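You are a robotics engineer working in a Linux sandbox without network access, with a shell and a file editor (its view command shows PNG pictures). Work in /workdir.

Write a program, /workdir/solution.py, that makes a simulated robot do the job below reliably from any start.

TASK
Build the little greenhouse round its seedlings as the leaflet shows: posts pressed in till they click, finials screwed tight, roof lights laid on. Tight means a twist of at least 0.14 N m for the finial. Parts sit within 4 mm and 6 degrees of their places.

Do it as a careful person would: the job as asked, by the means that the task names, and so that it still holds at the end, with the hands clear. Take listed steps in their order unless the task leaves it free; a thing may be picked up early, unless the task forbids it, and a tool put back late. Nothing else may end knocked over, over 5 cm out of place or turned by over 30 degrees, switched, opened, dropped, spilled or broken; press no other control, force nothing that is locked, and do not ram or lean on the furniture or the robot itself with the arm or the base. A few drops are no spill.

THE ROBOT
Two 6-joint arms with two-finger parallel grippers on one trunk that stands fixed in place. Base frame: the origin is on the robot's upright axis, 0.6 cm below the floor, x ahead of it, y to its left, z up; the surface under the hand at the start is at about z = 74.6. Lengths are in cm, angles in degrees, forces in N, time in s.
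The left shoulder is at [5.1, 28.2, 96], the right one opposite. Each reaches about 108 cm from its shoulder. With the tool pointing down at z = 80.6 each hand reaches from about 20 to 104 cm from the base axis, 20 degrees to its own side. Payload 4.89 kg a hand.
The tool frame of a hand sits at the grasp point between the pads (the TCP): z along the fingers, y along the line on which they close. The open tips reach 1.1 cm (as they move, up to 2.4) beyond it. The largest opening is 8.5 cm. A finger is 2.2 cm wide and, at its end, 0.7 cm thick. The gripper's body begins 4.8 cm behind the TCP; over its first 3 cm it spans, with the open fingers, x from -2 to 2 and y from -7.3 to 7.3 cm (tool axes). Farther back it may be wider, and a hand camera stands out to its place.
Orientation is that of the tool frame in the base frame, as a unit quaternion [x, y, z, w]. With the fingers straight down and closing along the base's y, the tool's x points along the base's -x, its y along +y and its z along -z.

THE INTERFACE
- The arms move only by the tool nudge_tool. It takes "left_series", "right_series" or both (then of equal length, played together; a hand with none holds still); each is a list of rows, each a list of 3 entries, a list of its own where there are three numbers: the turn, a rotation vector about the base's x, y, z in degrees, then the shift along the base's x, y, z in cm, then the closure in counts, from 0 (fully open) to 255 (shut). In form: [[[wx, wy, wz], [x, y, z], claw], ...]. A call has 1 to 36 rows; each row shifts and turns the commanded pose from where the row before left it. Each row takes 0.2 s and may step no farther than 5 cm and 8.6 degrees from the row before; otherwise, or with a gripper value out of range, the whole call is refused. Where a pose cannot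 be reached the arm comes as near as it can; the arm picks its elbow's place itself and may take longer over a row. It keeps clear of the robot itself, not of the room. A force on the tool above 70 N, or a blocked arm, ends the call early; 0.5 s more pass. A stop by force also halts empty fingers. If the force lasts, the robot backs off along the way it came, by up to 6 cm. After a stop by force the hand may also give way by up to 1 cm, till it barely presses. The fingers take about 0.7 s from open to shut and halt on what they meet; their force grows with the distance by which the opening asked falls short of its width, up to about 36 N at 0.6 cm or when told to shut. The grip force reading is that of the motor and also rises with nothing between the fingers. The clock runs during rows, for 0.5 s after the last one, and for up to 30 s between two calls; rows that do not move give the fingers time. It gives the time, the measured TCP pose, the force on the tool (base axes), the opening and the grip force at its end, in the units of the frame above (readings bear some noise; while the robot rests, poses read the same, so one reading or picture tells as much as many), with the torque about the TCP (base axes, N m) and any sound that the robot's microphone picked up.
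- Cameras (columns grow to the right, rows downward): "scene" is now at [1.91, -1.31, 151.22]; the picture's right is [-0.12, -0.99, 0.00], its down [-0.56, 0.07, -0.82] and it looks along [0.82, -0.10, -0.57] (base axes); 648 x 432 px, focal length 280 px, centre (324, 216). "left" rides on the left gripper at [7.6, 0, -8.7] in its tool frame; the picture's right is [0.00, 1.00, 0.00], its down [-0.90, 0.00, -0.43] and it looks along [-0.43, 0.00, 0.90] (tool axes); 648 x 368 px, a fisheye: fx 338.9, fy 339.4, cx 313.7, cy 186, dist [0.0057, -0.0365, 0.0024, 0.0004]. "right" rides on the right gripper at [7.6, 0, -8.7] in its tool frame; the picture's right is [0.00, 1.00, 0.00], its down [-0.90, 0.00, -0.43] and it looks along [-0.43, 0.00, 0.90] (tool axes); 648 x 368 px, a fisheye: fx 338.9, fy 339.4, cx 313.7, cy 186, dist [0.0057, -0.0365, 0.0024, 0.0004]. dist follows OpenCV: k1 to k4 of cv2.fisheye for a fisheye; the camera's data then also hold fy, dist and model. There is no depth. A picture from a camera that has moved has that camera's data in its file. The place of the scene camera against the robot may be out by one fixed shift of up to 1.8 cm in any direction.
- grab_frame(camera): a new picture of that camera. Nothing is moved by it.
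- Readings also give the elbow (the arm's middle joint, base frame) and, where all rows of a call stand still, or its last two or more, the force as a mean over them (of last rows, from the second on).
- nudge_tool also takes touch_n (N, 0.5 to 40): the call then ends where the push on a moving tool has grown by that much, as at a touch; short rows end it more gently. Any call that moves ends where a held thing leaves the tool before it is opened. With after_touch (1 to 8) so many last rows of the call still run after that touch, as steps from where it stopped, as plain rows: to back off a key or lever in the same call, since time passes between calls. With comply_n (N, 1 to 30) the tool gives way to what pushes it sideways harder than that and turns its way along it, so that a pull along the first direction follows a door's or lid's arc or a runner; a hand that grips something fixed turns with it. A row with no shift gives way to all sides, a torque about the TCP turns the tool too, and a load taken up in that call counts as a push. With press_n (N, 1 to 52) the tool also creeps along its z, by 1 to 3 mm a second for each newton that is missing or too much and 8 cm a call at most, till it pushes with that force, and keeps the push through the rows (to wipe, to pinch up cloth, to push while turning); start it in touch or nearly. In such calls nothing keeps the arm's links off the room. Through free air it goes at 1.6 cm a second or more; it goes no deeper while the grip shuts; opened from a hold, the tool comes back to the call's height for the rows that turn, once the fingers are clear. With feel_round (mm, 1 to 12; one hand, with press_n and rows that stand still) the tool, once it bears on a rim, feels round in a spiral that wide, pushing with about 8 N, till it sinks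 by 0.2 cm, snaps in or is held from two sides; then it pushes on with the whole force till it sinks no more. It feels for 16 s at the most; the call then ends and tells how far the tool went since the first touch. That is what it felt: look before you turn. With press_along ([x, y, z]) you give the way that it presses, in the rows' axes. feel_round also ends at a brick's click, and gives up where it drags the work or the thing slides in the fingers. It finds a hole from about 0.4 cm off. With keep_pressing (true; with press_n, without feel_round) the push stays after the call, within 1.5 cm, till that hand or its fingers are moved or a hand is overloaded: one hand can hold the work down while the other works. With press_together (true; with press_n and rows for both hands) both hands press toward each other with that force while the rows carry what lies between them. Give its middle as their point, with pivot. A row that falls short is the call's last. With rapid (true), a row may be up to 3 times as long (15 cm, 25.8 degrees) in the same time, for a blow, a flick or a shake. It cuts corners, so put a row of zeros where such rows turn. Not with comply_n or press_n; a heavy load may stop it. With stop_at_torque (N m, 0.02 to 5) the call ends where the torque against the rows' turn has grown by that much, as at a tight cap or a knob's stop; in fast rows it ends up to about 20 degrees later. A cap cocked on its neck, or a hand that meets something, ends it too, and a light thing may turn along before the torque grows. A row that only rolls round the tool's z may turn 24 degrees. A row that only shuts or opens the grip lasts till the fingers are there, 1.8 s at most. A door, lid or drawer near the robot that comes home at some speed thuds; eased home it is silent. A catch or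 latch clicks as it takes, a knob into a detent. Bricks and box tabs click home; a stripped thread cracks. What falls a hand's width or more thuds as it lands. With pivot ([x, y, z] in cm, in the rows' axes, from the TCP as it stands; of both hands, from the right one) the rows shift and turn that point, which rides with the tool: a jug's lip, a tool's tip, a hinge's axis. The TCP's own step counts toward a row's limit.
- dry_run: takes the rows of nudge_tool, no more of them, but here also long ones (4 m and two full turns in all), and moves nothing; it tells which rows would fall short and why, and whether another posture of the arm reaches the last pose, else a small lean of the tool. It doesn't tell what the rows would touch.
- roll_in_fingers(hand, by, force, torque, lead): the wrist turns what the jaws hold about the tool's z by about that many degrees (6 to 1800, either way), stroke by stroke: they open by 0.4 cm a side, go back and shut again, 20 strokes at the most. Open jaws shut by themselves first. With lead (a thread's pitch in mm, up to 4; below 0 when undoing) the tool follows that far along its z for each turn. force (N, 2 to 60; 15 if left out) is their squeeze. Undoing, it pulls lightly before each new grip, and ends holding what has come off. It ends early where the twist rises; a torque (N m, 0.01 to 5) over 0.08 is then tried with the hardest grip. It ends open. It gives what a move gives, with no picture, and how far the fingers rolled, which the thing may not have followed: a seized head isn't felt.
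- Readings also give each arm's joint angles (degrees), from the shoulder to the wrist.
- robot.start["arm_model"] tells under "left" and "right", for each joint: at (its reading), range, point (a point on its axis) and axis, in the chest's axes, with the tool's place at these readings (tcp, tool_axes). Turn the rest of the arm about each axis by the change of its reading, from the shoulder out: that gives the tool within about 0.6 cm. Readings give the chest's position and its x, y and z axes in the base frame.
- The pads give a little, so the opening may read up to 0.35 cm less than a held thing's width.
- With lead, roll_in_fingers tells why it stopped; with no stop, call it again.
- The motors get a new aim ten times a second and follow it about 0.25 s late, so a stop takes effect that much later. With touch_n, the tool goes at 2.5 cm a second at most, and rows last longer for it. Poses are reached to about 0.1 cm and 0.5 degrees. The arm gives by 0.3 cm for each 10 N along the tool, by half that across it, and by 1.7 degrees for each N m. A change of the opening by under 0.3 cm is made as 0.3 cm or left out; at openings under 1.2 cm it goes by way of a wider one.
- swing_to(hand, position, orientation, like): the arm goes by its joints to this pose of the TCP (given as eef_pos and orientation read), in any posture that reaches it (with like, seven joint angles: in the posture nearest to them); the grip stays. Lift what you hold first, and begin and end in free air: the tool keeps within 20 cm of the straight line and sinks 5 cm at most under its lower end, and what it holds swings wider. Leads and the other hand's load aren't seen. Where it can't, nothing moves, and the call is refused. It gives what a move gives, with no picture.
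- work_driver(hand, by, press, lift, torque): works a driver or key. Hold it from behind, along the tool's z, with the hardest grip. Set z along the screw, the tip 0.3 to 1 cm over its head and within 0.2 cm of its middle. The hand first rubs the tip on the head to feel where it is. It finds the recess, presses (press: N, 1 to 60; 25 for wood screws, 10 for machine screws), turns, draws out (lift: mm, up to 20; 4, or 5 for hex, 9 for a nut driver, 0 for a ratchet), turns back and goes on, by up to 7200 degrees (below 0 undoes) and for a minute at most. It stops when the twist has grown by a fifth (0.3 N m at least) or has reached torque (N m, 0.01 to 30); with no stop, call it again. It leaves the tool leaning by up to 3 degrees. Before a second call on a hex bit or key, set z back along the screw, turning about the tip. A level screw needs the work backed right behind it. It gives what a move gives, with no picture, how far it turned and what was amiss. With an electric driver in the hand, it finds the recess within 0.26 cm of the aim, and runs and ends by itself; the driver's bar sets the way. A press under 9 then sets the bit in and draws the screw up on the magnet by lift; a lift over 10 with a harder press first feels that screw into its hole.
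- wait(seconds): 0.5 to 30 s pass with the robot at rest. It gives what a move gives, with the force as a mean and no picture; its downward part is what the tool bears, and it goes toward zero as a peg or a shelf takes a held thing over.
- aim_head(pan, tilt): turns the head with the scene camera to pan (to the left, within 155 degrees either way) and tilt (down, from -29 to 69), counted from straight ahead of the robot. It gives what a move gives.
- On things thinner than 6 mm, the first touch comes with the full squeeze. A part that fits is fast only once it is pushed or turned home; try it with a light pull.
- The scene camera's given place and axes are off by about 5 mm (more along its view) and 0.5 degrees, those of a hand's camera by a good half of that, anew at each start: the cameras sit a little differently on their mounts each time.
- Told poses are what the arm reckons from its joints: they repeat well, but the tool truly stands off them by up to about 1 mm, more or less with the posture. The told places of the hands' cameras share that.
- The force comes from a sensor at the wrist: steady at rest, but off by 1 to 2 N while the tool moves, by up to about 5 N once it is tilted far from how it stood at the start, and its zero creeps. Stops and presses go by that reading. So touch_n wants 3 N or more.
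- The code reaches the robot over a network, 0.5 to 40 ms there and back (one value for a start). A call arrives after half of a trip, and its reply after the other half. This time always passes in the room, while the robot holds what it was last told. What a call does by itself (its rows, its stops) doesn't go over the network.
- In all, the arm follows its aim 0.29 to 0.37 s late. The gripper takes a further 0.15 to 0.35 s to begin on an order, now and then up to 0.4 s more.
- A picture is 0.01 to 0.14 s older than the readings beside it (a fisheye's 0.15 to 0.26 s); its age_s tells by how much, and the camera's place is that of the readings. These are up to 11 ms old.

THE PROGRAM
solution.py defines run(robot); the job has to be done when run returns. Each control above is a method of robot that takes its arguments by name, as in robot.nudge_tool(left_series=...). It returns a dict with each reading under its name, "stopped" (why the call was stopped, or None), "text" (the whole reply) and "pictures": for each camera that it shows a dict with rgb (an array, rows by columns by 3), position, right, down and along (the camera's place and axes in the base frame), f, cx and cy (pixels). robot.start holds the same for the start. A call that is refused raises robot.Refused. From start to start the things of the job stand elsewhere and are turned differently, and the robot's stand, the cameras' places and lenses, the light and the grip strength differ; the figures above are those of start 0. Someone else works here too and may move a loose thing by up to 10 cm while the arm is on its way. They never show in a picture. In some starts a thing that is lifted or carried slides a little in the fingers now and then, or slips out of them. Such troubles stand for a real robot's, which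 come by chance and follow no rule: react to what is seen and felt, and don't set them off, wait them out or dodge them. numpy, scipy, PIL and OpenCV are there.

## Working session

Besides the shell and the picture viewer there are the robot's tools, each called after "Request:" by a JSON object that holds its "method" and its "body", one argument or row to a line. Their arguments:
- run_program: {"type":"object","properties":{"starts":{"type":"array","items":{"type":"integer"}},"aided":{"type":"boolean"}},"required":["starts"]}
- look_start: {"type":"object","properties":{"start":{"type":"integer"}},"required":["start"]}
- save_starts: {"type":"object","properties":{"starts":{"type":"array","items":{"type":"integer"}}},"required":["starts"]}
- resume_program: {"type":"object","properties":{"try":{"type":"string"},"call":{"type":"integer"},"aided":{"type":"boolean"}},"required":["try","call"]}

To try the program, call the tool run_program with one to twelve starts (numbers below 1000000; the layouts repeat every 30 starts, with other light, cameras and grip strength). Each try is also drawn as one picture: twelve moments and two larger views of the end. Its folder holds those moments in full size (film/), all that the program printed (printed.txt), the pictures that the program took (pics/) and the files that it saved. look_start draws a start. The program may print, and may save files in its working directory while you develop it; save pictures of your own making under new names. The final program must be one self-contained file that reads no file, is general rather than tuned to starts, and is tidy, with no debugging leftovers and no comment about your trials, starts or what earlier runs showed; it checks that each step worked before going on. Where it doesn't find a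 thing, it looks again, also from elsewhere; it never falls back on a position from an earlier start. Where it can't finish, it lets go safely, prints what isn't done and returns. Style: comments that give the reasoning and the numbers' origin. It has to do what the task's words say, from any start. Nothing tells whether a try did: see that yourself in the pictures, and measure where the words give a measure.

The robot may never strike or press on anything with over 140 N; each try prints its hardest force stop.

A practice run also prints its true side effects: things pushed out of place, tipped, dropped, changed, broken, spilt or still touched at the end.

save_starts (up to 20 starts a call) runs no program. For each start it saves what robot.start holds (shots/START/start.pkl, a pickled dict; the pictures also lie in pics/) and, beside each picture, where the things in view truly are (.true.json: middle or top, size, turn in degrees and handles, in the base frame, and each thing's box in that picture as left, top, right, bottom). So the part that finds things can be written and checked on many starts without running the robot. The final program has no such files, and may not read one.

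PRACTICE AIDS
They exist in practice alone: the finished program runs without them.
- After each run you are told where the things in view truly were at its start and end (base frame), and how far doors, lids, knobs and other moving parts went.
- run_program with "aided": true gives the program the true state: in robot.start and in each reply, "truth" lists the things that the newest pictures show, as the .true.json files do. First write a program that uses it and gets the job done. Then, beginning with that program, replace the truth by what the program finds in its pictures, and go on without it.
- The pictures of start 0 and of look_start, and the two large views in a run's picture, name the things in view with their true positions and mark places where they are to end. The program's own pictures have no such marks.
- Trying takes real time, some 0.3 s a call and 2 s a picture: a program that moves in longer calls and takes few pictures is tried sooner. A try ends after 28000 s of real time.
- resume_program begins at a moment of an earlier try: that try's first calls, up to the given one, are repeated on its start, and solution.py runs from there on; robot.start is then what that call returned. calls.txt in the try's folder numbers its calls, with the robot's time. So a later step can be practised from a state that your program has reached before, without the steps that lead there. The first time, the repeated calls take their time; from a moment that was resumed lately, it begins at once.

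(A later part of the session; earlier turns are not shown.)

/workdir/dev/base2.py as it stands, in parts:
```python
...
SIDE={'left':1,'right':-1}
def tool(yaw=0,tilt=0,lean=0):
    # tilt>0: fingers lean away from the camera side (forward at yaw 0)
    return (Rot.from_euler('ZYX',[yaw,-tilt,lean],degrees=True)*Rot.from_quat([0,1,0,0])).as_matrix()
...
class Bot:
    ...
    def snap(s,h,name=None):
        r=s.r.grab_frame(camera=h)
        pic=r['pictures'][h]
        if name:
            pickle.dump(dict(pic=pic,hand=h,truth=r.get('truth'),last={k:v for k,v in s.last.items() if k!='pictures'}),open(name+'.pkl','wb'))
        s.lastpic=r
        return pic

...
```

```bash
cd /workdir; f=$(ls -d runs/* | tail -1)/printed.txt; head -c -2400 $f
```

```text
post t 204.4 p [70.14, 1.71, 85.91] e [ 0.   -0.02 -0.04] [0. 0. 0.] F [0.2, -0.1, 0.0] T [0.1, 0.03, 0.0] w 1.81 g 36.0 
  push t 205.5 p [70.16, 1.71, 85.9] e [ 0.02 -0.02  0.35] [0. 0. 0.] F [-0.2, 0.4, 5.7] T [0.1, 0.14, 0.0] w 1.81 g 35.6 
  push t 206.6 p [70.19, 1.7, 85.89] e [ 0.05 -0.03  0.74] [0.  0.1 0. ] F [-1.4, 0.9, 13.7] T [0.18, 0.22, 0.0] w 1.81 g 35.5 
  push t 207.7 p [70.15, 1.75, 85.77] e [0.01 0.02 1.02] [ 0.  -0.1  0. ] F [-3.1, 3.5, 19.2] T [0.19, 0.25, 0.0] w 1.81 g 36.1 ['heard: snap']
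  pull t 210.0 p [70.12, 1.69, 86.0] e [-0.02 -0.04 -0.05] [0.3 0.2 0.1] F [1.1, -0.8, -1.8] T [0.23, 0.19, 0.05] w 1.81 g 35.9 
post t 218.5 p [82.82, 1.7, 85.96] e [ 0.08 -0.03  0.01] [-0.2 -0.2 -0.3] F [0.6, 0.4, -0.5] T [0.1, 0.06, 0.06] w 1.81 g 36.0 
  push t 219.6 p [82.83, 1.71, 85.96] e [ 0.09 -0.02  0.41] [-0.2 -0.2 -0.2] F [-0.5, 0.6, 6.7] T [0.09, 0.16, 0.13] w 1.81 g 35.3 
  push t 220.7 p [82.83, 1.7, 85.96] e [ 0.09 -0.03  0.81] [-0.2 -0.2 -0.3] F [-1.5, 1.0, 13.9] T [0.14, 0.24, 0.06] w 1.81 g 35.7 
  push t 221.8 p [82.83, 1.7, 85.96] e [ 0.09 -0.03  1.21] [-0.2 -0.2 -0.3] F [-2.2, 1.7, 20.3] T [0.14, 0.3, 0.07] w 1.81 g 36.0 
  push t 222.9 p [82.84, 1.7, 85.95] e [ 0.1  -0.03  1.6 ] [-0.1 -0.3 -0.2] F [-3.8, 2.4, 27.1] T [0.19, 0.29, 0.11] w 1.81 g 35.7 
  push t 224.0 p [82.83, 1.72, 85.92] e [ 0.09 -0.01  1.97] [ 0.  -0.6 -0.1] F [-2.8, 2.3, 32.4] T [0.17, 0.21, 0.08] w 1.81 g 35.9 
  pull t 225.3 p [82.8, 1.73, 85.92] e [ 0.06 -0.   -0.13] [ 0.  -0.5  0. ] F [2.1, 0.2, -2.4] T [0.03, -0.25, 0.13] w 1.81 g 36.0 
post t 234.7 p [70.13, -17.86, 85.95] e [-0.01  0.01  0.  ] [0.2 0.2 0.1] F [-0.2, -0.2, 0.0] T [0.03, 0.15, -0.03] w 1.81 g 36.2 
  push t 235.8 p [70.12, -17.85, 85.93] e [-0.02  0.02  0.38] [0.3 0.1 0.1] F [-0.9, 0.4, 6.6] T [0.03, 0.2, -0.01] w 1.81 g 35.4 
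  push t 236.9 p [70.07, -17.83, 85.81] e [-0.07  0.04  0.66] [0.3 0.1 0.1] F [-5.9, 1.6, 11.3] T [0.16, 0.15, -0.02] w 1.81 g 35.9 ['heard: snap']
  pull t 239.2 p [70.16, -17.85, 86.04] e [ 0.02  0.02 -0.01] [-0.2 -0.   0.3] F [0.5, 0.5, -1.5] T [-0.13, 0.17, 0.01] w 1.81 g 35.7 
post t 249.7 p [82.71, -17.79, 85.94] e [-0.03  0.08 -0.01] [ 0.   0.1 -0.1] F [1.2, -1.2, 0.1] T [0.07, 0.17, 0.07] w 1.81 g 35.6 
  push t 250.8 p [82.71, -17.81, 85.92] e [-0.03  0.06  0.37] [ 0.  -0.1 -0.1] F [0.7, -0.8, 5.9] T [0.14, 0.18, 0.08] w 1.81 g 35.8 
  push t 251.9 p [82.72, -17.83, 85.93] e [-0.02  0.04  0.78] [ 0.1 -0.2 -0.2] F [0.0, 0.0, 11.8] T [0.14, 0.23, 0.06] w 1.81 g 35.9 
  push t 253.0 p [82.72, -17.88, 85.83] e [-0.02 -0.01  1.08] [ 0.  -0.2 -0.1] F [-0.3, -2.0, 15.6] T [0.22, 0.26, 0.11] w 1.81 g 35.3 ['heard: snap']
  pull t 254.3 p [82.75, -17.83, 85.89] e [ 0.01  0.04 -0.16] [-0.1 -0.3 -0. ] F [1.4, -2.3, -0.2] T [-0.09, -0.02, 0.14] w 1.81 g 35.6 
pane t 263.9 p [93.41, 24.98, 85.88] e [ 0.01  0.05 -0.02] [0.4 0.2 0.4] F [0.8, -0.5, -0.5] T [0.09, 0.1, -0.02] w 0.41 g 32.2 
lifted t 265.6 p [91.4, 24.92, 97.51] e [ 0.   -0.01  0.01] [0.4 0.2 0.4] F [0.1, 0.4, -1.8] T [-0.07, 0.01, -0.02] w 0.41 g 31.7 
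over t 270.5 p [70.18, -8.06, 99.06] e [ 0.04  0.01 -0.04] [-0.1 -0.2 -0.1] F [0.4, 0.0, -1.4] T [0.01, 0.08, -0.01] w 0.41 g 31.9 
    [('greenho', [76.2, -8.7, 75.8], -90.0, 0), ('long pa', [97.9, 24.9, 80.2], -90.0, 0), ('short p', [88.9, 25.0, 80.2], -90.0, 0), ('long pa', [70.2, -8.1, 93.4], -90.0, 1), ('short p', [84.4, 25.0, 80.2], -90.0, 0)]
touch t 272.1 p [70.25, -8.09, 97.71] e [0. 0. 0.] [0. 0. 0.] F [1.0, -0.3, 0.3] T [0.05, 0.0, -0.05] w 0.41 g 31.8 ['stopped in row 5 (left hand): touch']
    [('greenho', [76.2, -8.7, 75.8], -90.0, 0), ('long pa', [97.9, 24.9, 80.2], -90.0, 0), ('short p', [88.9, 25.0, 80.2], -90.0, 0), ('long pa', [70.3, -8.1, 92.0], -90.0, 1), ('short p', [84.4, 25.0, 80.2], -90.0, 0)]
feel t 286.0 p [70.54, -8.81, 95.93] e [0. 0. 0.] [0. 0. 0.] F [1.1, -1.0, 0.0] T [0.02, 0.03, -0.05] w 0.41 g 31.8 ['the left tool went since the first touch: [0.35, -0.67, -1.73]', 'stopped in row 5 (left hand): it sank and bears again, or is held from two sides; the commanded pose is now the measured one']
touch t 287.0 p [70.55, -8.81, 95.9] e [0. 0. 0.] [0. 0. 0.] F [1.4, -1.4, 0.8] T [0.18, 0.13, -0.02] w 0.41 g 32.3 ['stopped in row 2 (left hand): touch']
    [('greenho', [76.2, -8.7, 75.8], -90.0, 0), ('long pa', [97.9, 24.9, 80.2], -90.0, 0), ('short p', [88.9, 25.0, 80.2], -90.0, 0), ('long pa', [70.6, -7.7, 90.3], -89.0, 13), ('short p', [84.4, 25.0, 80.2], -90.0, 0)]
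pane t 294.3 p [88.91, 24.92, 85.9] e [ 0.01 -0.01  0.  ] [-0.1  0.1  0.1] F [0.4, -0.4, 0.7] T [0.11, 0.05, -0.02] w 0.41 g 32.1 
lifted t 296.0 p [86.93, 24.94, 97.54] e [0.03 0.01 0.04] [-0.1  0.1  0.1] F [0.5, -0.1, -0.3] T [0.02, 0.08, -0.06] w 0.41 g 31.9 
over t 301.3 p [76.44, 1.78, 99.17] e [0.   0.05 0.07] [-0.4 -0.  -0.1] F [1.3, -0.1, -0.1] T [0.02, 0.15, 0.02] w 0.41 g 31.6 
    [('greenho', [76.2, -8.7, 75.8], -90.0, 0), ('long pa', [97.9, 24.9, 80.2], -90.0, 0), ('short p', [76.4, 1.7, 93.4], 0.0, 1), ('long pa', [70.5, -7.5, 88.2], -89.0, 30), ('short p', [84.4, 25.0, 80.2], -90.0, 0)]
touch t 302.9 p [76.44, 1.82, 97.71] e [0. 0. 0.] [0. 0. 0.] F [0.8, -0.2, 1.2] T [0.06, 0.04, 0.05] w 0.41 g 32.1 ['stopped in row 5 (left hand): touch']
    [('greenho', [76.2, -8.7, 75.8], -90.0, 0), ('long pa', [97.9, 24.9, 80.2], -90.0, 0), ('short p', [76.4, 1.7, 92.0], 0.0, 0), ('long pa', [70.5, -7.5, 88.2], -87.0, 31), ('short p', [84.4, 25.0, 80.2], -90.0, 0)]
feel t 320.2 p [76.42, 1.67, 97.5] e [0. 0. 0.] [0. 0. 0.] F [0.9, -0.6, 5.6] T [0.03, -0.18, 0.03] w 0.41 g 31.8 ['the left tool went since the first touch: [-0.01, -0.16, -0.21]']
touch t 321.2 p [76.44, 1.64, 97.52] e [0. 0. 0.] [0. 0. 0.] F [1.5, -0.5, 0.8] T [0.06, 0.02, 0.04] w 0.41 g 32.1 ['stopped in row 2 (left hand): touch']
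    [('greenho', [76.2, -8.7, 75.8], -90.0, 0), ('long pa', [97.9, 24.9, 80.2], -90.0, 0), ('short p', [76.6, 1.6, 91.8], 2.0, 2), ('long pa', [70.2, -7.3, 88.1], -74.0, 42), ('short p', [84.4, 25.0, 80.2], -90.0, 0)]
gable t 330.9 p [64.63, 27.95, 79.01] e [ 0.01 -0.02  0.01] [0.4 0.2 0.3] F [0.5, -0.2, -0.4] T [0.01, 0.13, 0.0] w 1.81 g 35.6 
    [('greenho', [76.2, -8.7, 75.8], -90.0, 0), ('gable', [92.0, 44.0, 77.9], -122.0, 0), ('gable', [76.4, 1.7, 92.3], 90.0, 0)]
touch t 337.8 p [76.45, 1.74, 92.21] e [0. 0. 0.] [0. 0. 0.] F [0.9, -0.1, 0.7] T [0.0, 0.09, 0.0] w 1.81 g 35.4 ['stopped in row 6 (left hand): touch']
feel t 355.1 p [75.98, 2.04, 91.83] e [0. 0. 0.] [0. 0. 0.] F [6.6, -5.5, 6.8] T [-0.14, 0.17, 0.33] w 1.81 g 35.4 ['the left tool went since the first touch: [-0.47, 0.33, -0.41]']
push t 356.2 p [76.02, 2.07, 91.8] e [0.04 0.03 0.47] [ 0.  -0.  -0.1] F [6.5, -5.3, 14.0] T [-0.14, 0.31, 0.27] w 1.81 g 35.9 
    [('greenho', [76.0, -8.2, 75.8], -92.0, 0), ('gable', [92.0, 44.0, 77.9], -122.0, 0), ('gable', [76.1, 2.1, 90.7], 92.0, 4)]
gable t 368.4 p [91.98, 43.99, 79.04] e [-0.02 -0.01  0.04] [-0.2 -0.1  0.1] F [1.0, -0.1, 0.2] T [0.01, 0.16, -0.03] w 1.81 g 36.3 
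    [('greenho', [76.0, -8.2, 75.8], -92.0, 0), ('gable', [76.5, -17.9, 92.2], -90.0, 0), ('gable', [76.1, 2.1, 90.7], 92.0, 4)]
touch t 377.3 p
```

```bash
cd /workdir
cat dev/base2.py > solution.py; cat >> solution.py <<'E'
def run(robot):
    b=Bot(robot); t0=time.time()
    for i,(x,yl,yr,z,tilt) in enumerate([(60,40,-48,110,0),(60,14,-20,110,0),(84,14,-20,110,8),(86,40,-48,110,8)]):
        S={}
        for h,y in (('left',yl),('right',yr)):
            p0,R0=b.cmd[h]; p=np.array([x,y,z]); R=tool(0,tilt)
            S[h+'_series']=[[list(Rot.from_matrix(R@R0.T).as_rotvec(degrees=True)/9),list((p-p0)/9),0]]*9+[[[0,0,0],[0,0,0],0]]
            b.cmd[h]=(p,R)
        b.last=robot.nudge_tool(**S)
        if b.last['stopped']: print(b.last['stopped'])
        for h in SIDE: b.snap(h,f'S{i}{h[0]}')
    print('real',time.time()-t0)
E
```

```text
(no output)
```

Request:
{"method": "run_program", "body": {
  "starts": [1,2,4,7,8,10,11,13,16,17],
  "aided": true
}}

```text
start 1: the program ran to its end; ended at 11 s after 12 calls; force stops 0; side effects: none; picture: runs/007_start1/film.png
truly, at the start (base frame, cm): greenhouse plinth middle [81.3, 4.5, 75.7], turned 79.0 degrees; potted seedling middle [74.7, -31.5, 77.6], turned 81.0 degrees; potted seedling middle [107.3, -26.4, 77.6], turned 137.0 degrees; potted seedling middle [66.3, -29.9, 77.6], turned -126.0 degrees; potted seedling middle [69.4, -21.8, 77.6], turned -159.0 degrees; potted seedling middle [78.9, -40.1, 77.6], turned 88.0 degrees; long pane middle [97.6, 33.7, 80.1], turned -84.0 degrees; short pane middle [88.6, 32.7, 80.1], turned -84.0 degrees; long pane middle [93.1, 33.2, 80.1], turned -84.0 degrees; short pane middle [84.2, 32.2, 80.1], turned -84.0 degrees; gable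 middle [89.1, 46.1, 77.8], turned -82.0 degrees; roof light middle [85.8, -27.7, 75.9], turned -88.0 degrees; gable middle [61.9, 9.2, 77.8], turned 10.0 degrees; roof light middle [94.5, -24.2, 75.9], turned -90.0 degrees; ridge beam middle [66.9, 0.2, 75.0], turned -88.0 degrees; corner post middle [74.1, 36.9, 81.1], turned -90.0 degrees
truly, at the end (base frame, cm): greenhouse plinth middle [81.3, 4.5, 75.7], turned 79.0 degrees; potted seedling middle [74.7, -31.5, 77.6], turned 81.0 degrees; potted seedling middle [107.3, -26.4, 77.6], turned 137.0 degrees; potted seedling middle [66.3, -29.9, 77.6], turned -126.0 degrees; potted seedling middle [69.4, -21.8, 77.6], turned -159.0 degrees; potted seedling middle [78.9, -40.1, 77.6], turned 88.0 degrees; long pane middle [97.6, 33.7, 80.1], turned -84.0 degrees; short pane middle [88.6, 32.7, 80.1], turned -84.0 degrees; long pane middle [93.1, 33.2, 80.1], turned -84.0 degrees; short pane middle [84.2, 32.2, 80.1], turned -84.0 degrees; gable middle [89.1, 46.1, 77.8], turned -82.0 degrees; roof light middle [85.8, -27.7, 75.9], turned -88.0 degrees; gable middle [61.9, 9.2, 77.8], turned 10.0 degrees; roof light middle [94.5, -24.2, 75.9], turned -90.0 degrees; ridge beam middle [66.9, 0.2, 75.0], turned -88.0 degrees; corner post middle [74.1, 36.9, 81.1], turned -90.0 degrees
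real 12.552836656570435

start 2: the program ran to its end; ended at 11 s after 12 calls; force stops 0; side effects: none; picture: runs/007_start2/film.png
truly, at the start (base frame, cm): greenhouse plinth middle [86.6, -6.2, 74.3], turned -1.0 degrees; potted seedling middle [63.8, -34.6, 76.2], turned -28.0 degrees; potted seedling middle [85.9, -22.4, 76.2], turned -89.0 degrees; potted seedling middle [72.0, -54.7, 76.2], turned 27.0 degrees; potted seedling middle [73.7, -33.2, 76.2], turned 96.0 degrees; potted seedling middle [66.4, -47.0, 76.2], turned 172.0 degrees; long pane middle [99.4, 16.8, 78.6], turned -105.0 degrees; short pane middle [90.8, 19.2, 78.6], turned -105.0 degrees; long pane middle [95.1, 18.0, 78.6], turned -105.0 degrees; short pane middle [86.4, 20.4, 78.6], turned -105.0 degrees; gable middle [68.1, 16.5, 76.4], turned -1.0 degrees; roof light middle [81.5, -37.7, 74.5], turned -94.0 degrees; gable middle [72.6, 21.1, 76.4], turned -6.0 degrees; roof light middle [99.9, -45.7, 74.5], turned -48.0 degrees; ridge beam middle [63.0, -6.5, 73.6], turned 90.0 degrees; corner post middle [79.3, 31.4, 79.7], turned -97.0 degrees
truly, at the end (base frame, cm): greenhouse plinth middle [86.6, -6.2, 74.3], turned -1.0 degrees; potted seedling middle [63.8, -34.6, 76.2], turned -28.0 degrees; potted seedling middle [85.9, -22.4, 76.2], turned -89.0 degrees; potted seedling middle [72.0, -54.7, 76.2], turned 27.0 degrees; potted seedling middle [73.7, -33.2, 76.2], turned 96.0 degrees; potted seedling middle [66.4, -47.0, 76.2], turned 172.0 degrees; long pane middle [99.4, 16.8, 78.6], turned -105.0 degrees; short pane middle [90.8, 19.2, 78.6], turned -105.0 degrees; long pane middle [95.1, 18.0, 78.6], turned -105.0 degrees; short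 pane middle [86.4, 20.4, 78.6], turned -105.0 degrees; gable middle [68.1, 16.5, 76.4], turned -1.0 degrees; roof light middle [81.5, -37.7, 74.5], turned -94.0 degrees; gable middle [72.6, 21.1, 76.4], turned -6.0 degrees; roof light middle [99.9, -45.7, 74.5], turned -48.0 degrees; ridge beam middle [63.0, -6.5, 73.6], turned 90.0 degrees; corner post middle [79.3, 31.4, 79.7], turned -97.0 degrees
real 15.243022680282593

start 4: the program ran to its end; ended at 11 s after 12 calls; force stops 0; side effects: none; picture: runs/007_start4/film.png
truly, at the start (base frame, cm): greenhouse plinth middle [86.2, -0.2, 75.1], turned -40.0 degrees; potted seedling middle [70.4, -45.4, 77.0], turned -116.0 degrees; potted seedling middle [76.0, -37.1, 77.0], turned 102.0 degrees; potted seedling middle [79.0, -22.8, 77.0], turned -102.0 degrees; potted seedling middle [67.5, -36.6, 77.0], turned -14.0 degrees; potted seedling middle [70.1, -22.0, 77.0], turned 114.0 degrees; long pane middle [97.1, 26.4, 79.4], turned -92.0 degrees; short pane middle [88.1, 26.7, 79.4], turned -92.0 degrees; long pane middle [92.6, 26.5, 79.4], turned -92.0 degrees; short pane middle [83.6, 26.9, 79.4], turned -92.0 degrees; gable middle [69.4, 42.6, 77.1], turned 86.0 degrees; roof light middle [88.3, -31.1, 75.3], turned -89.0 degrees; gable middle [65.8, 25.4, 77.1], turned -30.0 degrees; roof light middle [103.8, -27.2, 75.3], turned -90.0 degrees; ridge beam middle [68.1, -5.2, 74.4], turned -90.0 degrees; corner post middle [77.1, 32.8, 80.5], turned -87.0 degrees
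truly, at the end (base frame, cm): greenhouse plinth middle [86.2, -0.2, 75.1], turned -40.0 degrees; potted seedling middle [70.4, -45.4, 77.0], turned -116.0 degrees; potted seedling middle [76.0, -37.1, 77.0], turned 102.0 degrees; potted seedling middle [79.0, -22.8, 77.0], turned -102.0 degrees; potted seedling middle [67.5, -36.6, 77.0], turned -14.0 degrees; potted seedling middle [70.1, -22.0, 77.0], turned 114.0 degrees; long pane middle [97.1, 26.4, 79.4], turned -92.0 degrees; short pane middle [88.1, 26.7, 79.4], turned -92.0 degrees; long pane middle [92.6, 26.5, 79.4], turned -92.0 degrees; short pane middle [83.6, 26.9, 79.4], turned -92.0 degrees; gable middle [69.4, 42.6, 77.1], turned 86.0 degrees; roof light middle [88.3, -31.1, 75.3], turned -89.0 degrees; gable middle [65.8, 25.4, 77.1], turned -30.0 degrees; roof light middle [103.8, -27.2, 75.3], turned -90.0 degrees; ridge beam middle [68.1, -5.2, 74.4], turned -90.0 degrees; corner post middle [77.1, 32.8, 80.5], turned -87.0 degrees
real 16.329106092453003

start 7: the program ran to its end; ended at 11 s after 12 calls; force stops 0; side effects: none; picture: runs/007_start7/film.png
truly, at the start (base frame, cm): greenhouse plinth middle [82.7, -6.2, 76.1], turned -100.0 degrees; potted seedling middle [68.4, -21.9, 78.0], turned 5.0 degrees; potted seedling middle [58.8, -52.0, 78.0], turned 143.0 degrees; potted seedling middle [93.4, -27.9, 78.0], turned -24.0 degrees; potted seedling middle [65.9, -28.9, 78.0], turned -118.0 degrees; potted seedling middle [71.4, -43.9, 78.0], turned -39.0 degrees; long pane middle [100.4, 18.0, 80.5], turned -105.0 degrees; short pane middle [91.7, 20.3, 80.5], turned -105.0 degrees; long pane middle [96.0, 19.2, 80.5], turned -105.0 degrees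; short pane middle [87.4, 21.5, 80.5], turned -105.0 degrees; gable middle [66.4, 32.8, 78.2], turned 176.0 degrees; roof light middle [80.6, -38.2, 76.3], turned -97.0 degrees; gable middle [68.9, 17.2, 78.2], turned -7.0 degrees; roof light middle [97.8, -44.0, 76.3], turned -55.0 degrees; ridge beam middle [66.9, -6.2, 75.4], turned -81.0 degrees; corner post middle [80.2, 31.5, 81.5], turned -96.0 degrees
truly, at the end (base frame, cm): greenhouse plinth middle [82.7, -6.2, 76.1], turned -100.0 degrees; potted seedling middle [68.4, -21.9, 78.0], turned 5.0 degrees; potted seedling middle [58.8, -52.0, 78.0], turned 143.0 degrees; potted seedling middle [93.4, -27.9, 78.0], turned -24.0 degrees; potted seedling middle [65.9, -28.9, 78.0], turned -118.0 degrees; potted seedling middle [71.4, -43.9, 78.0], turned -39.0 degrees; long pane middle [100.4, 18.0, 80.5], turned -105.0 degrees; short pane middle [91.7, 20.3, 80.5], turned -105.0 degrees; long pane middle [96.0, 19.2, 80.5], turned -105.0 degrees; short pane middle [87.4, 21.5, 80.5], turned -105.0 degrees; gable middle [66.4, 32.8, 78.2], turned 176.0 degrees; roof light middle [80.6, -38.2, 76.3], turned -97.0 degrees; gable middle [68.9, 17.2, 78.2], turned -7.0 degrees; roof light middle [97.8, -44.0, 76.3], turned -55.0 degrees; ridge beam middle [66.9, -6.2, 75.4], turned -81.0 degrees; corner post middle [80.2, 31.5, 81.5], turned -96.0 degrees
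real 15.115394115447998

start 8: the program ran to its end; ended at 11 s after 12 calls; force stops 0; side effects: none; picture: runs/007_start8/film.png
truly, at the start (base frame, cm): greenhouse plinth middle [87.1, -5.8, 74.2], turned 79.0 degrees; potted seedling middle [75.3, -34.9, 76.1], turned -139.0 degrees; potted seedling middle [79.2, -25.5, 76.1], turned -68.0 degrees; potted seedling middle [77.1, -48.7, 76.1], turned 27.0 degrees; potted seedling middle [70.6, -18.0, 76.1], turned -61.0 degrees; potted seedling middle [68.1, -38.6, 76.1], turned 88.0 degrees; long pane middle [98.5, 33.0, 78.5], turned -73.0 degrees; short pane middle [89.9, 30.4, 78.5], turned -73.0 degrees; long pane middle [94.2, 31.7, 78.5], turned -73.0 degrees; short pane middle [85.6, 29.1, 78.5], turned -73.0 degrees; gable middle [62.0, 27.9, 76.3], turned -178.0 degrees; roof light middle [89.6, -34.8, 74.4], turned -94.0 degrees; gable middle [70.7, 19.0, 76.3], turned 7.0 degrees; roof light middle [111.1, -33.5, 74.4], turned -121.0 degrees; ridge beam middle [66.2, 6.0, 73.5], turned -79.0 degrees; corner post middle [74.6, 35.2, 79.6], turned -85.0 degrees
truly, at the end (base frame, cm): greenhouse plinth middle [87.1, -5.8, 74.2], turned 79.0 degrees; potted seedling middle [75.3, -34.9, 76.1], turned -139.0 degrees; potted seedling middle [79.2, -25.5, 76.1], turned -68.0 degrees; potted seedling middle [77.1, -48.7, 76.1], turned 27.0 degrees; potted seedling middle [70.6, -18.0, 76.1], turned -61.0 degrees; potted seedling middle [68.1, -38.6, 76.1], turned 88.0 degrees; long pane middle [98.5, 33.0, 78.5], turned -73.0 degrees; short pane middle [89.9, 30.4, 78.5], turned -73.0 degrees; long pane middle [94.2, 31.7, 78.5], turned -73.0 degrees; short pane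 middle [85.6, 29.1, 78.5], turned -73.0 degrees; gable middle [62.0, 27.9, 76.3], turned -178.0 degrees; roof light middle [89.6, -34.8, 74.4], turned -94.0 degrees; gable middle [70.7, 19.0, 76.3], turned 7.0 degrees; roof light middle [111.1, -33.5, 74.4], turned -121.0 degrees; ridge beam middle [66.2, 6.0, 73.5], turned -79.0 degrees; corner post middle [74.6, 35.2, 79.6], turned -85.0 degrees
real 13.070667028427124

start 10: the program ran to its end; ended at 11 s after 12 calls; force stops 0; side effects: none; picture: runs/007_start10/film.png
truly, at the start (base frame, cm): greenhouse plinth middle [80.3, -13.9, 74.8], turned -98.0 degrees; potted seedling middle [63.8, -34.6, 76.7], turned -177.0 degrees; potted seedling middle [95.1, -13.0, 76.7], turned -81.0 degrees; potted seedling middle [73.0, -60.9, 76.7], turned 58.0 degrees; potted seedling middle [72.3, -39.9, 76.7], turned 107.0 degrees; potted seedling middle [67.6, -51.3, 76.7], turned 117.0 degrees; long pane middle [99.0, 6.9, 79.1], turned -98.0 degrees; short pane middle [90.1, 8.2, 79.1], turned -98.0 degrees; long pane middle [94.5, 7.6, 79.1], turned -98.0 degrees; short pane middle [85.6, 8.8, 79.1], turned -98.0 degrees; gable middle [64.4, 6.3, 76.8], turned 22.0 degrees; roof light middle [82.0, -45.0, 75.0], turned -93.0 degrees; gable middle [72.8, 12.2, 76.8], turned -2.0 degrees; roof light middle [94.4, -47.9, 75.0], turned -98.0 degrees; ridge beam middle [62.8, -18.5, 74.1], turned -100.0 degrees; corner post middle [78.6, 23.4, 80.2], turned -91.0 degrees
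truly, at the end (base frame, cm): greenhouse plinth middle [80.3, -13.9, 74.8], turned -98.0 degrees; potted seedling middle [63.8, -34.6, 76.7], turned -177.0 degrees; potted seedling middle [95.1, -13.0, 76.7], turned -81.0 degrees; potted seedling middle [73.0, -60.9, 76.7], turned 58.0 degrees; potted seedling middle [72.3, -39.9, 76.7], turned 107.0 degrees; potted seedling middle [67.6, -51.3, 76.7], turned 117.0 degrees; long pane middle [99.0, 6.9, 79.1], turned -98.0 degrees; short pane middle [90.1, 8.2, 79.1], turned -98.0 degrees; long pane middle [94.5, 7.6, 79.1], turned -98.0 degrees; short pane middle [85.6, 8.8, 79.1], turned -98.0 degrees; gable middle [64.4, 6.3, 76.8], turned 22.0 degrees; roof light middle [82.0, -45.0, 75.0], turned -93.0 degrees; gable middle [72.8, 12.2, 76.8], turned -2.0 degrees; roof light middle [94.4, -47.9, 75.0], turned -98.0 degrees; ridge beam middle [62.8, -18.5, 74.1], turned -100.0 degrees; corner post middle [78.6, 23.4, 80.2], turned -91.0 degrees
real 15.92533540725708

start 11: the program ran to its end; ended at 11 s after 12 calls; force stops 0; side effects: none; picture: runs/007_start11/film.png
truly, at the start (base frame, cm): greenhouse plinth middle [92.7, -2.6, 74.5], turned 93.0 degrees; potted seedling middle [68.9, -24.7, 76.4], turned -177.0 degrees; potted seedling middle [76.9, 3.7, 76.4], turned 40.0 degrees; potted seedling middle [66.5, -31.4, 76.4], turned 180.0 degrees; potted seedling middle [77.8, -36.6, 76.4], turned -41.0 degrees; potted seedling middle [72.8, -17.6, 76.4], turned -118.0 degrees; long pane middle [98.0, 26.8, 78.8], turned -96.0 degrees; short pane middle [89.0, 27.8, 78.8], turned -96.0 degrees; long pane middle [93.5, 27.3, 78.8], turned -96.0 degrees; short pane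 middle [84.5, 28.3, 78.8], turned -96.0 degrees; gable middle [65.3, 30.9, 76.5], turned -12.0 degrees; roof light middle [86.2, -30.1, 74.7], turned -91.0 degrees; gable middle [71.9, 31.6, 76.5], turned -3.0 degrees; roof light middle [102.5, -28.2, 74.7], turned -102.0 degrees; ridge beam middle [68.3, 9.2, 73.8], turned 102.0 degrees; corner post middle [77.5, 37.2, 79.9], turned -89.0 degrees
truly, at the end (base frame, cm): greenhouse plinth middle [92.7, -2.6, 74.5], turned 93.0 degrees; potted seedling middle [68.9, -24.7, 76.4], turned -177.0 degrees; potted seedling middle [76.9, 3.7, 76.4], turned 40.0 degrees; potted seedling middle [66.5, -31.4, 76.4], turned 180.0 degrees; potted seedling middle [77.8, -36.6, 76.4], turned -41.0 degrees; potted seedling middle [72.8, -17.6, 76.4], turned -118.0 degrees; long pane middle [98.0, 26.8, 78.8], turned -96.0 degrees; short pane middle [89.0, 27.8, 78.8], turned -96.0 degrees; long pane middle [93.5, 27.3, 78.8], turned -96.0 degrees; short pane middle [84.5, 28.3, 78.8], turned -96.0 degrees; gable middle [65.3, 30.9, 76.5], turned -12.0 degrees; roof light middle [86.2, -30.1, 74.7], turned -91.0 degrees; gable middle [71.9, 31.6, 76.5], turned -3.0 degrees; roof light middle [102.5, -28.2, 74.7], turned -102.0 degrees; ridge beam middle [68.3, 9.2, 73.8], turned 102.0 degrees; corner post middle [77.5, 37.2, 79.9], turned -89.0 degrees
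real 15.993898153305054

start 13: the program ran to its end; ended at 11 s after 12 calls; force stops 0; side effects: none; picture: runs/007_start13/film.png
truly, at the start (base frame, cm): greenhouse plinth middle [82.8, -14.2, 75.8], turned -4.0 degrees; potted seedling middle [80.6, -33.3, 77.7], turned 127.0 degrees; potted seedling middle [66.0, -35.6, 77.7], turned -40.0 degrees; potted seedling middle [69.8, -53.1, 77.7], turned -9.0 degrees; potted seedling middle [58.3, -38.0, 77.7], turned 12.0 degrees; potted seedling middle [66.1, -44.8, 77.7], turned 132.0 degrees; long pane middle [98.7, 11.9, 80.1], turned -91.0 degrees; short pane middle [89.7, 12.2, 80.1], turned -91.0 degrees; long pane middle [94.2, 12.0, 80.1], turned -91.0 degrees; short pane middle [85.2, 12.3, 80.1], turned -91.0 degrees; gable middle [73.0, 13.9, 77.9], turned 171.0 degrees; roof light middle [77.8, -48.9, 76.0], turned 83.0 degrees; gable middle [87.1, 28.0, 77.9], turned 94.0 degrees; roof light middle [95.0, -49.7, 76.0], turned 27.0 degrees; ridge beam middle [61.4, -13.5, 75.1], turned -100.0 degrees; corner post middle [78.4, 15.7, 81.2], turned -95.0 degrees
truly, at the end (base frame, cm): greenhouse plinth middle [82.8, -14.2, 75.8], turned -4.0 degrees; potted seedling middle [80.6, -33.3, 77.7], turned 127.0 degrees; potted seedling middle [66.0, -35.6, 77.7], turned -40.0 degrees; potted seedling middle [69.8, -53.1, 77.7], turned -9.0 degrees; potted seedling middle [58.3, -38.0, 77.7], turned 12.0 degrees; potted seedling middle [66.1, -44.8, 77.7], turned 132.0 degrees; long pane middle [98.7, 11.9, 80.1], turned -91.0 degrees; short pane middle [89.7, 12.2, 80.1], turned -91.0 degrees; long pane middle [94.2, 12.0, 80.1], turned -91.0 degrees; short pane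 middle [85.2, 12.3, 80.1], turned -91.0 degrees; gable middle [73.0, 13.9, 77.9], turned 171.0 degrees; roof light middle [77.8, -48.9, 76.0], turned 83.0 degrees; gable middle [87.1, 28.0, 77.9], turned 94.0 degrees; roof light middle [95.0, -49.7, 76.0], turned 27.0 degrees; ridge beam middle [61.4, -13.5, 75.1], turned -100.0 degrees; corner post middle [78.4, 15.7, 81.2], turned -95.0 degrees
real 15.664493083953857

start 16: the program ran to its end; ended at 11 s after 12 calls; force stops 0; side effects: none; picture: runs/007_start16/film.png
truly, at the start (base frame, cm): greenhouse plinth middle [80.6, 12.5, 75.4], turned -82.0 degrees; potted seedling middle [97.6, 4.3, 77.3], turned 14.0 degrees; potted seedling middle [76.0, -10.0, 77.3], turned 147.0 degrees; potted seedling middle [69.7, -23.4, 77.3], turned -24.0 degrees; potted seedling middle [82.3, -39.8, 77.3], turned 68.0 degrees; potted seedling middle [66.8, -13.0, 77.3], turned -50.0 degrees; long pane middle [94.6, 36.2, 79.7], turned -88.0 degrees; short pane middle [85.6, 35.8, 79.7], turned -88.0 degrees; long pane middle [90.1, 36.0, 79.7], turned -88.0 degrees; short pane middle [81.1, 35.6, 79.7], turned -88.0 degrees; gable middle [61.9, 41.3, 77.5], turned 8.0 degrees; roof light middle [87.4, -19.4, 75.6], turned -87.0 degrees; gable middle [66.9, 37.2, 77.5], turned 6.0 degrees; roof light middle [106.0, -16.3, 75.6], turned -167.0 degrees; ridge beam middle [63.3, 9.9, 74.7], turned 86.0 degrees; corner post middle [71.1, 45.0, 80.8], turned -79.0 degrees
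truly, at the end (base frame, cm): greenhouse plinth middle [80.6, 12.5, 75.4], turned -82.0 degrees; potted seedling middle [97.6, 4.3, 77.3], turned 14.0 degrees; potted seedling middle [76.0, -10.0, 77.3], turned 147.0 degrees; potted seedling middle [69.7, -23.4, 77.3], turned -24.0 degrees; potted seedling middle [82.3, -39.8, 77.3], turned 68.0 degrees; potted seedling middle [66.8, -13.0, 77.3], turned -50.0 degrees; long pane middle [94.6, 36.2, 79.7], turned -88.0 degrees; short pane middle [85.6, 35.8, 79.7], turned -88.0 degrees; long pane middle [90.1, 36.0, 79.7], turned -88.0 degrees; short pane middle [81.1, 35.6, 79.7], turned -88.0 degrees; gable middle [61.9, 41.3, 77.5], turned 8.0 degrees; roof light middle [87.4, -19.4, 75.6], turned -87.0 degrees; gable middle [66.9, 37.2, 77.5], turned 6.0 degrees; roof light middle [106.0, -16.3, 75.6], turned -167.0 degrees; ridge beam middle [63.3, 9.9, 74.7], turned 86.0 degrees; corner post middle [71.1, 45.0, 80.8], turned -79.0 degrees
stopped in row 10 (right hand): the arm was blocked (forearm on something outside); the commanded pose is now the measured one
real 15.772870302200317

start 17: the program ran to its end; ended at 11 s after 12 calls; force stops 0; side effects: none; picture: runs/007_start17/film.png
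truly, at the start (base frame, cm): greenhouse plinth middle [86.5, -23.3, 75.3], turned -114.0 degrees; potted seedling middle [68.1, -50.7, 77.2], turned -26.0 degrees; potted seedling middle [70.3, -60.4, 77.2], turned -167.0 degrees; potted seedling middle [68.9, -42.8, 77.2], turned 100.0 degrees; potted seedling middle [59.9, -22.0, 77.2], turned -83.0 degrees; potted seedling middle [63.0, -62.0, 77.2], turned -36.0 degrees; long pane middle [99.1, 2.8, 79.7], turned -97.0 degrees; short pane middle [90.2, 3.8, 79.7], turned -97.0 degrees; long pane middle [94.7, 3.3, 79.7], turned -97.0 degrees; short pane middle [85.7, 4.4, 79.7], turned -97.0 degrees; gable middle [81.4, 20.8, 77.4], turned -91.0 degrees; roof light middle [81.2, -51.3, 75.5], turned -93.0 degrees; gable middle [71.0, -1.6, 77.4], turned -3.0 degrees; roof light middle [95.4, -60.4, 75.5], turned 62.0 degrees; ridge beam middle [65.1, -20.4, 74.6], turned -93.0 degrees; corner post middle [78.5, 14.1, 80.7], turned -98.0 degrees
truly, at the end (base frame, cm): greenhouse plinth middle [86.5, -23.3, 75.3], turned -114.0 degrees; potted seedling middle [68.1, -50.7, 77.2], turned -26.0 degrees; potted seedling middle [70.3, -60.4, 77.2], turned -167.0 degrees; potted seedling middle [68.9, -42.8, 77.2], turned 100.0 degrees; potted seedling middle [59.9, -22.0, 77.2], turned -83.0 degrees; potted seedling middle [63.0, -62.0, 77.2], turned -36.0 degrees; long pane middle [99.1, 2.8, 79.7], turned -97.0 degrees; short pane middle [90.2, 3.8, 79.7], turned -97.0 degrees; long pane middle [94.7, 3.3, 79.7], turned -97.0 degrees; short pane middle [85.7, 4.4, 79.7], turned -97.0 degrees; gable middle [81.4, 20.8, 77.4], turned -91.0 degrees; roof light middle [81.2, -51.3, 75.5], turned -93.0 degrees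; gable middle [71.0, -1.6, 77.4], turned -3.0 degrees; roof light middle [95.4, -60.4, 75.5], turned 62.0 degrees; ridge beam middle [65.1, -20.4, 74.6], turned -93.0 degrees; corner post middle [78.5, 14.1, 80.7], turned -98.0 degrees
real 15.927529573440552
```

```bash
cd /workdir; ls runs
```

```text
002_start1
003_start0
004_start0
005_start0
006_start0
007_start1
007_start10
007_start11
007_start13
007_start16
007_start17
007_start2
007_start4
007_start7
007_start8
```

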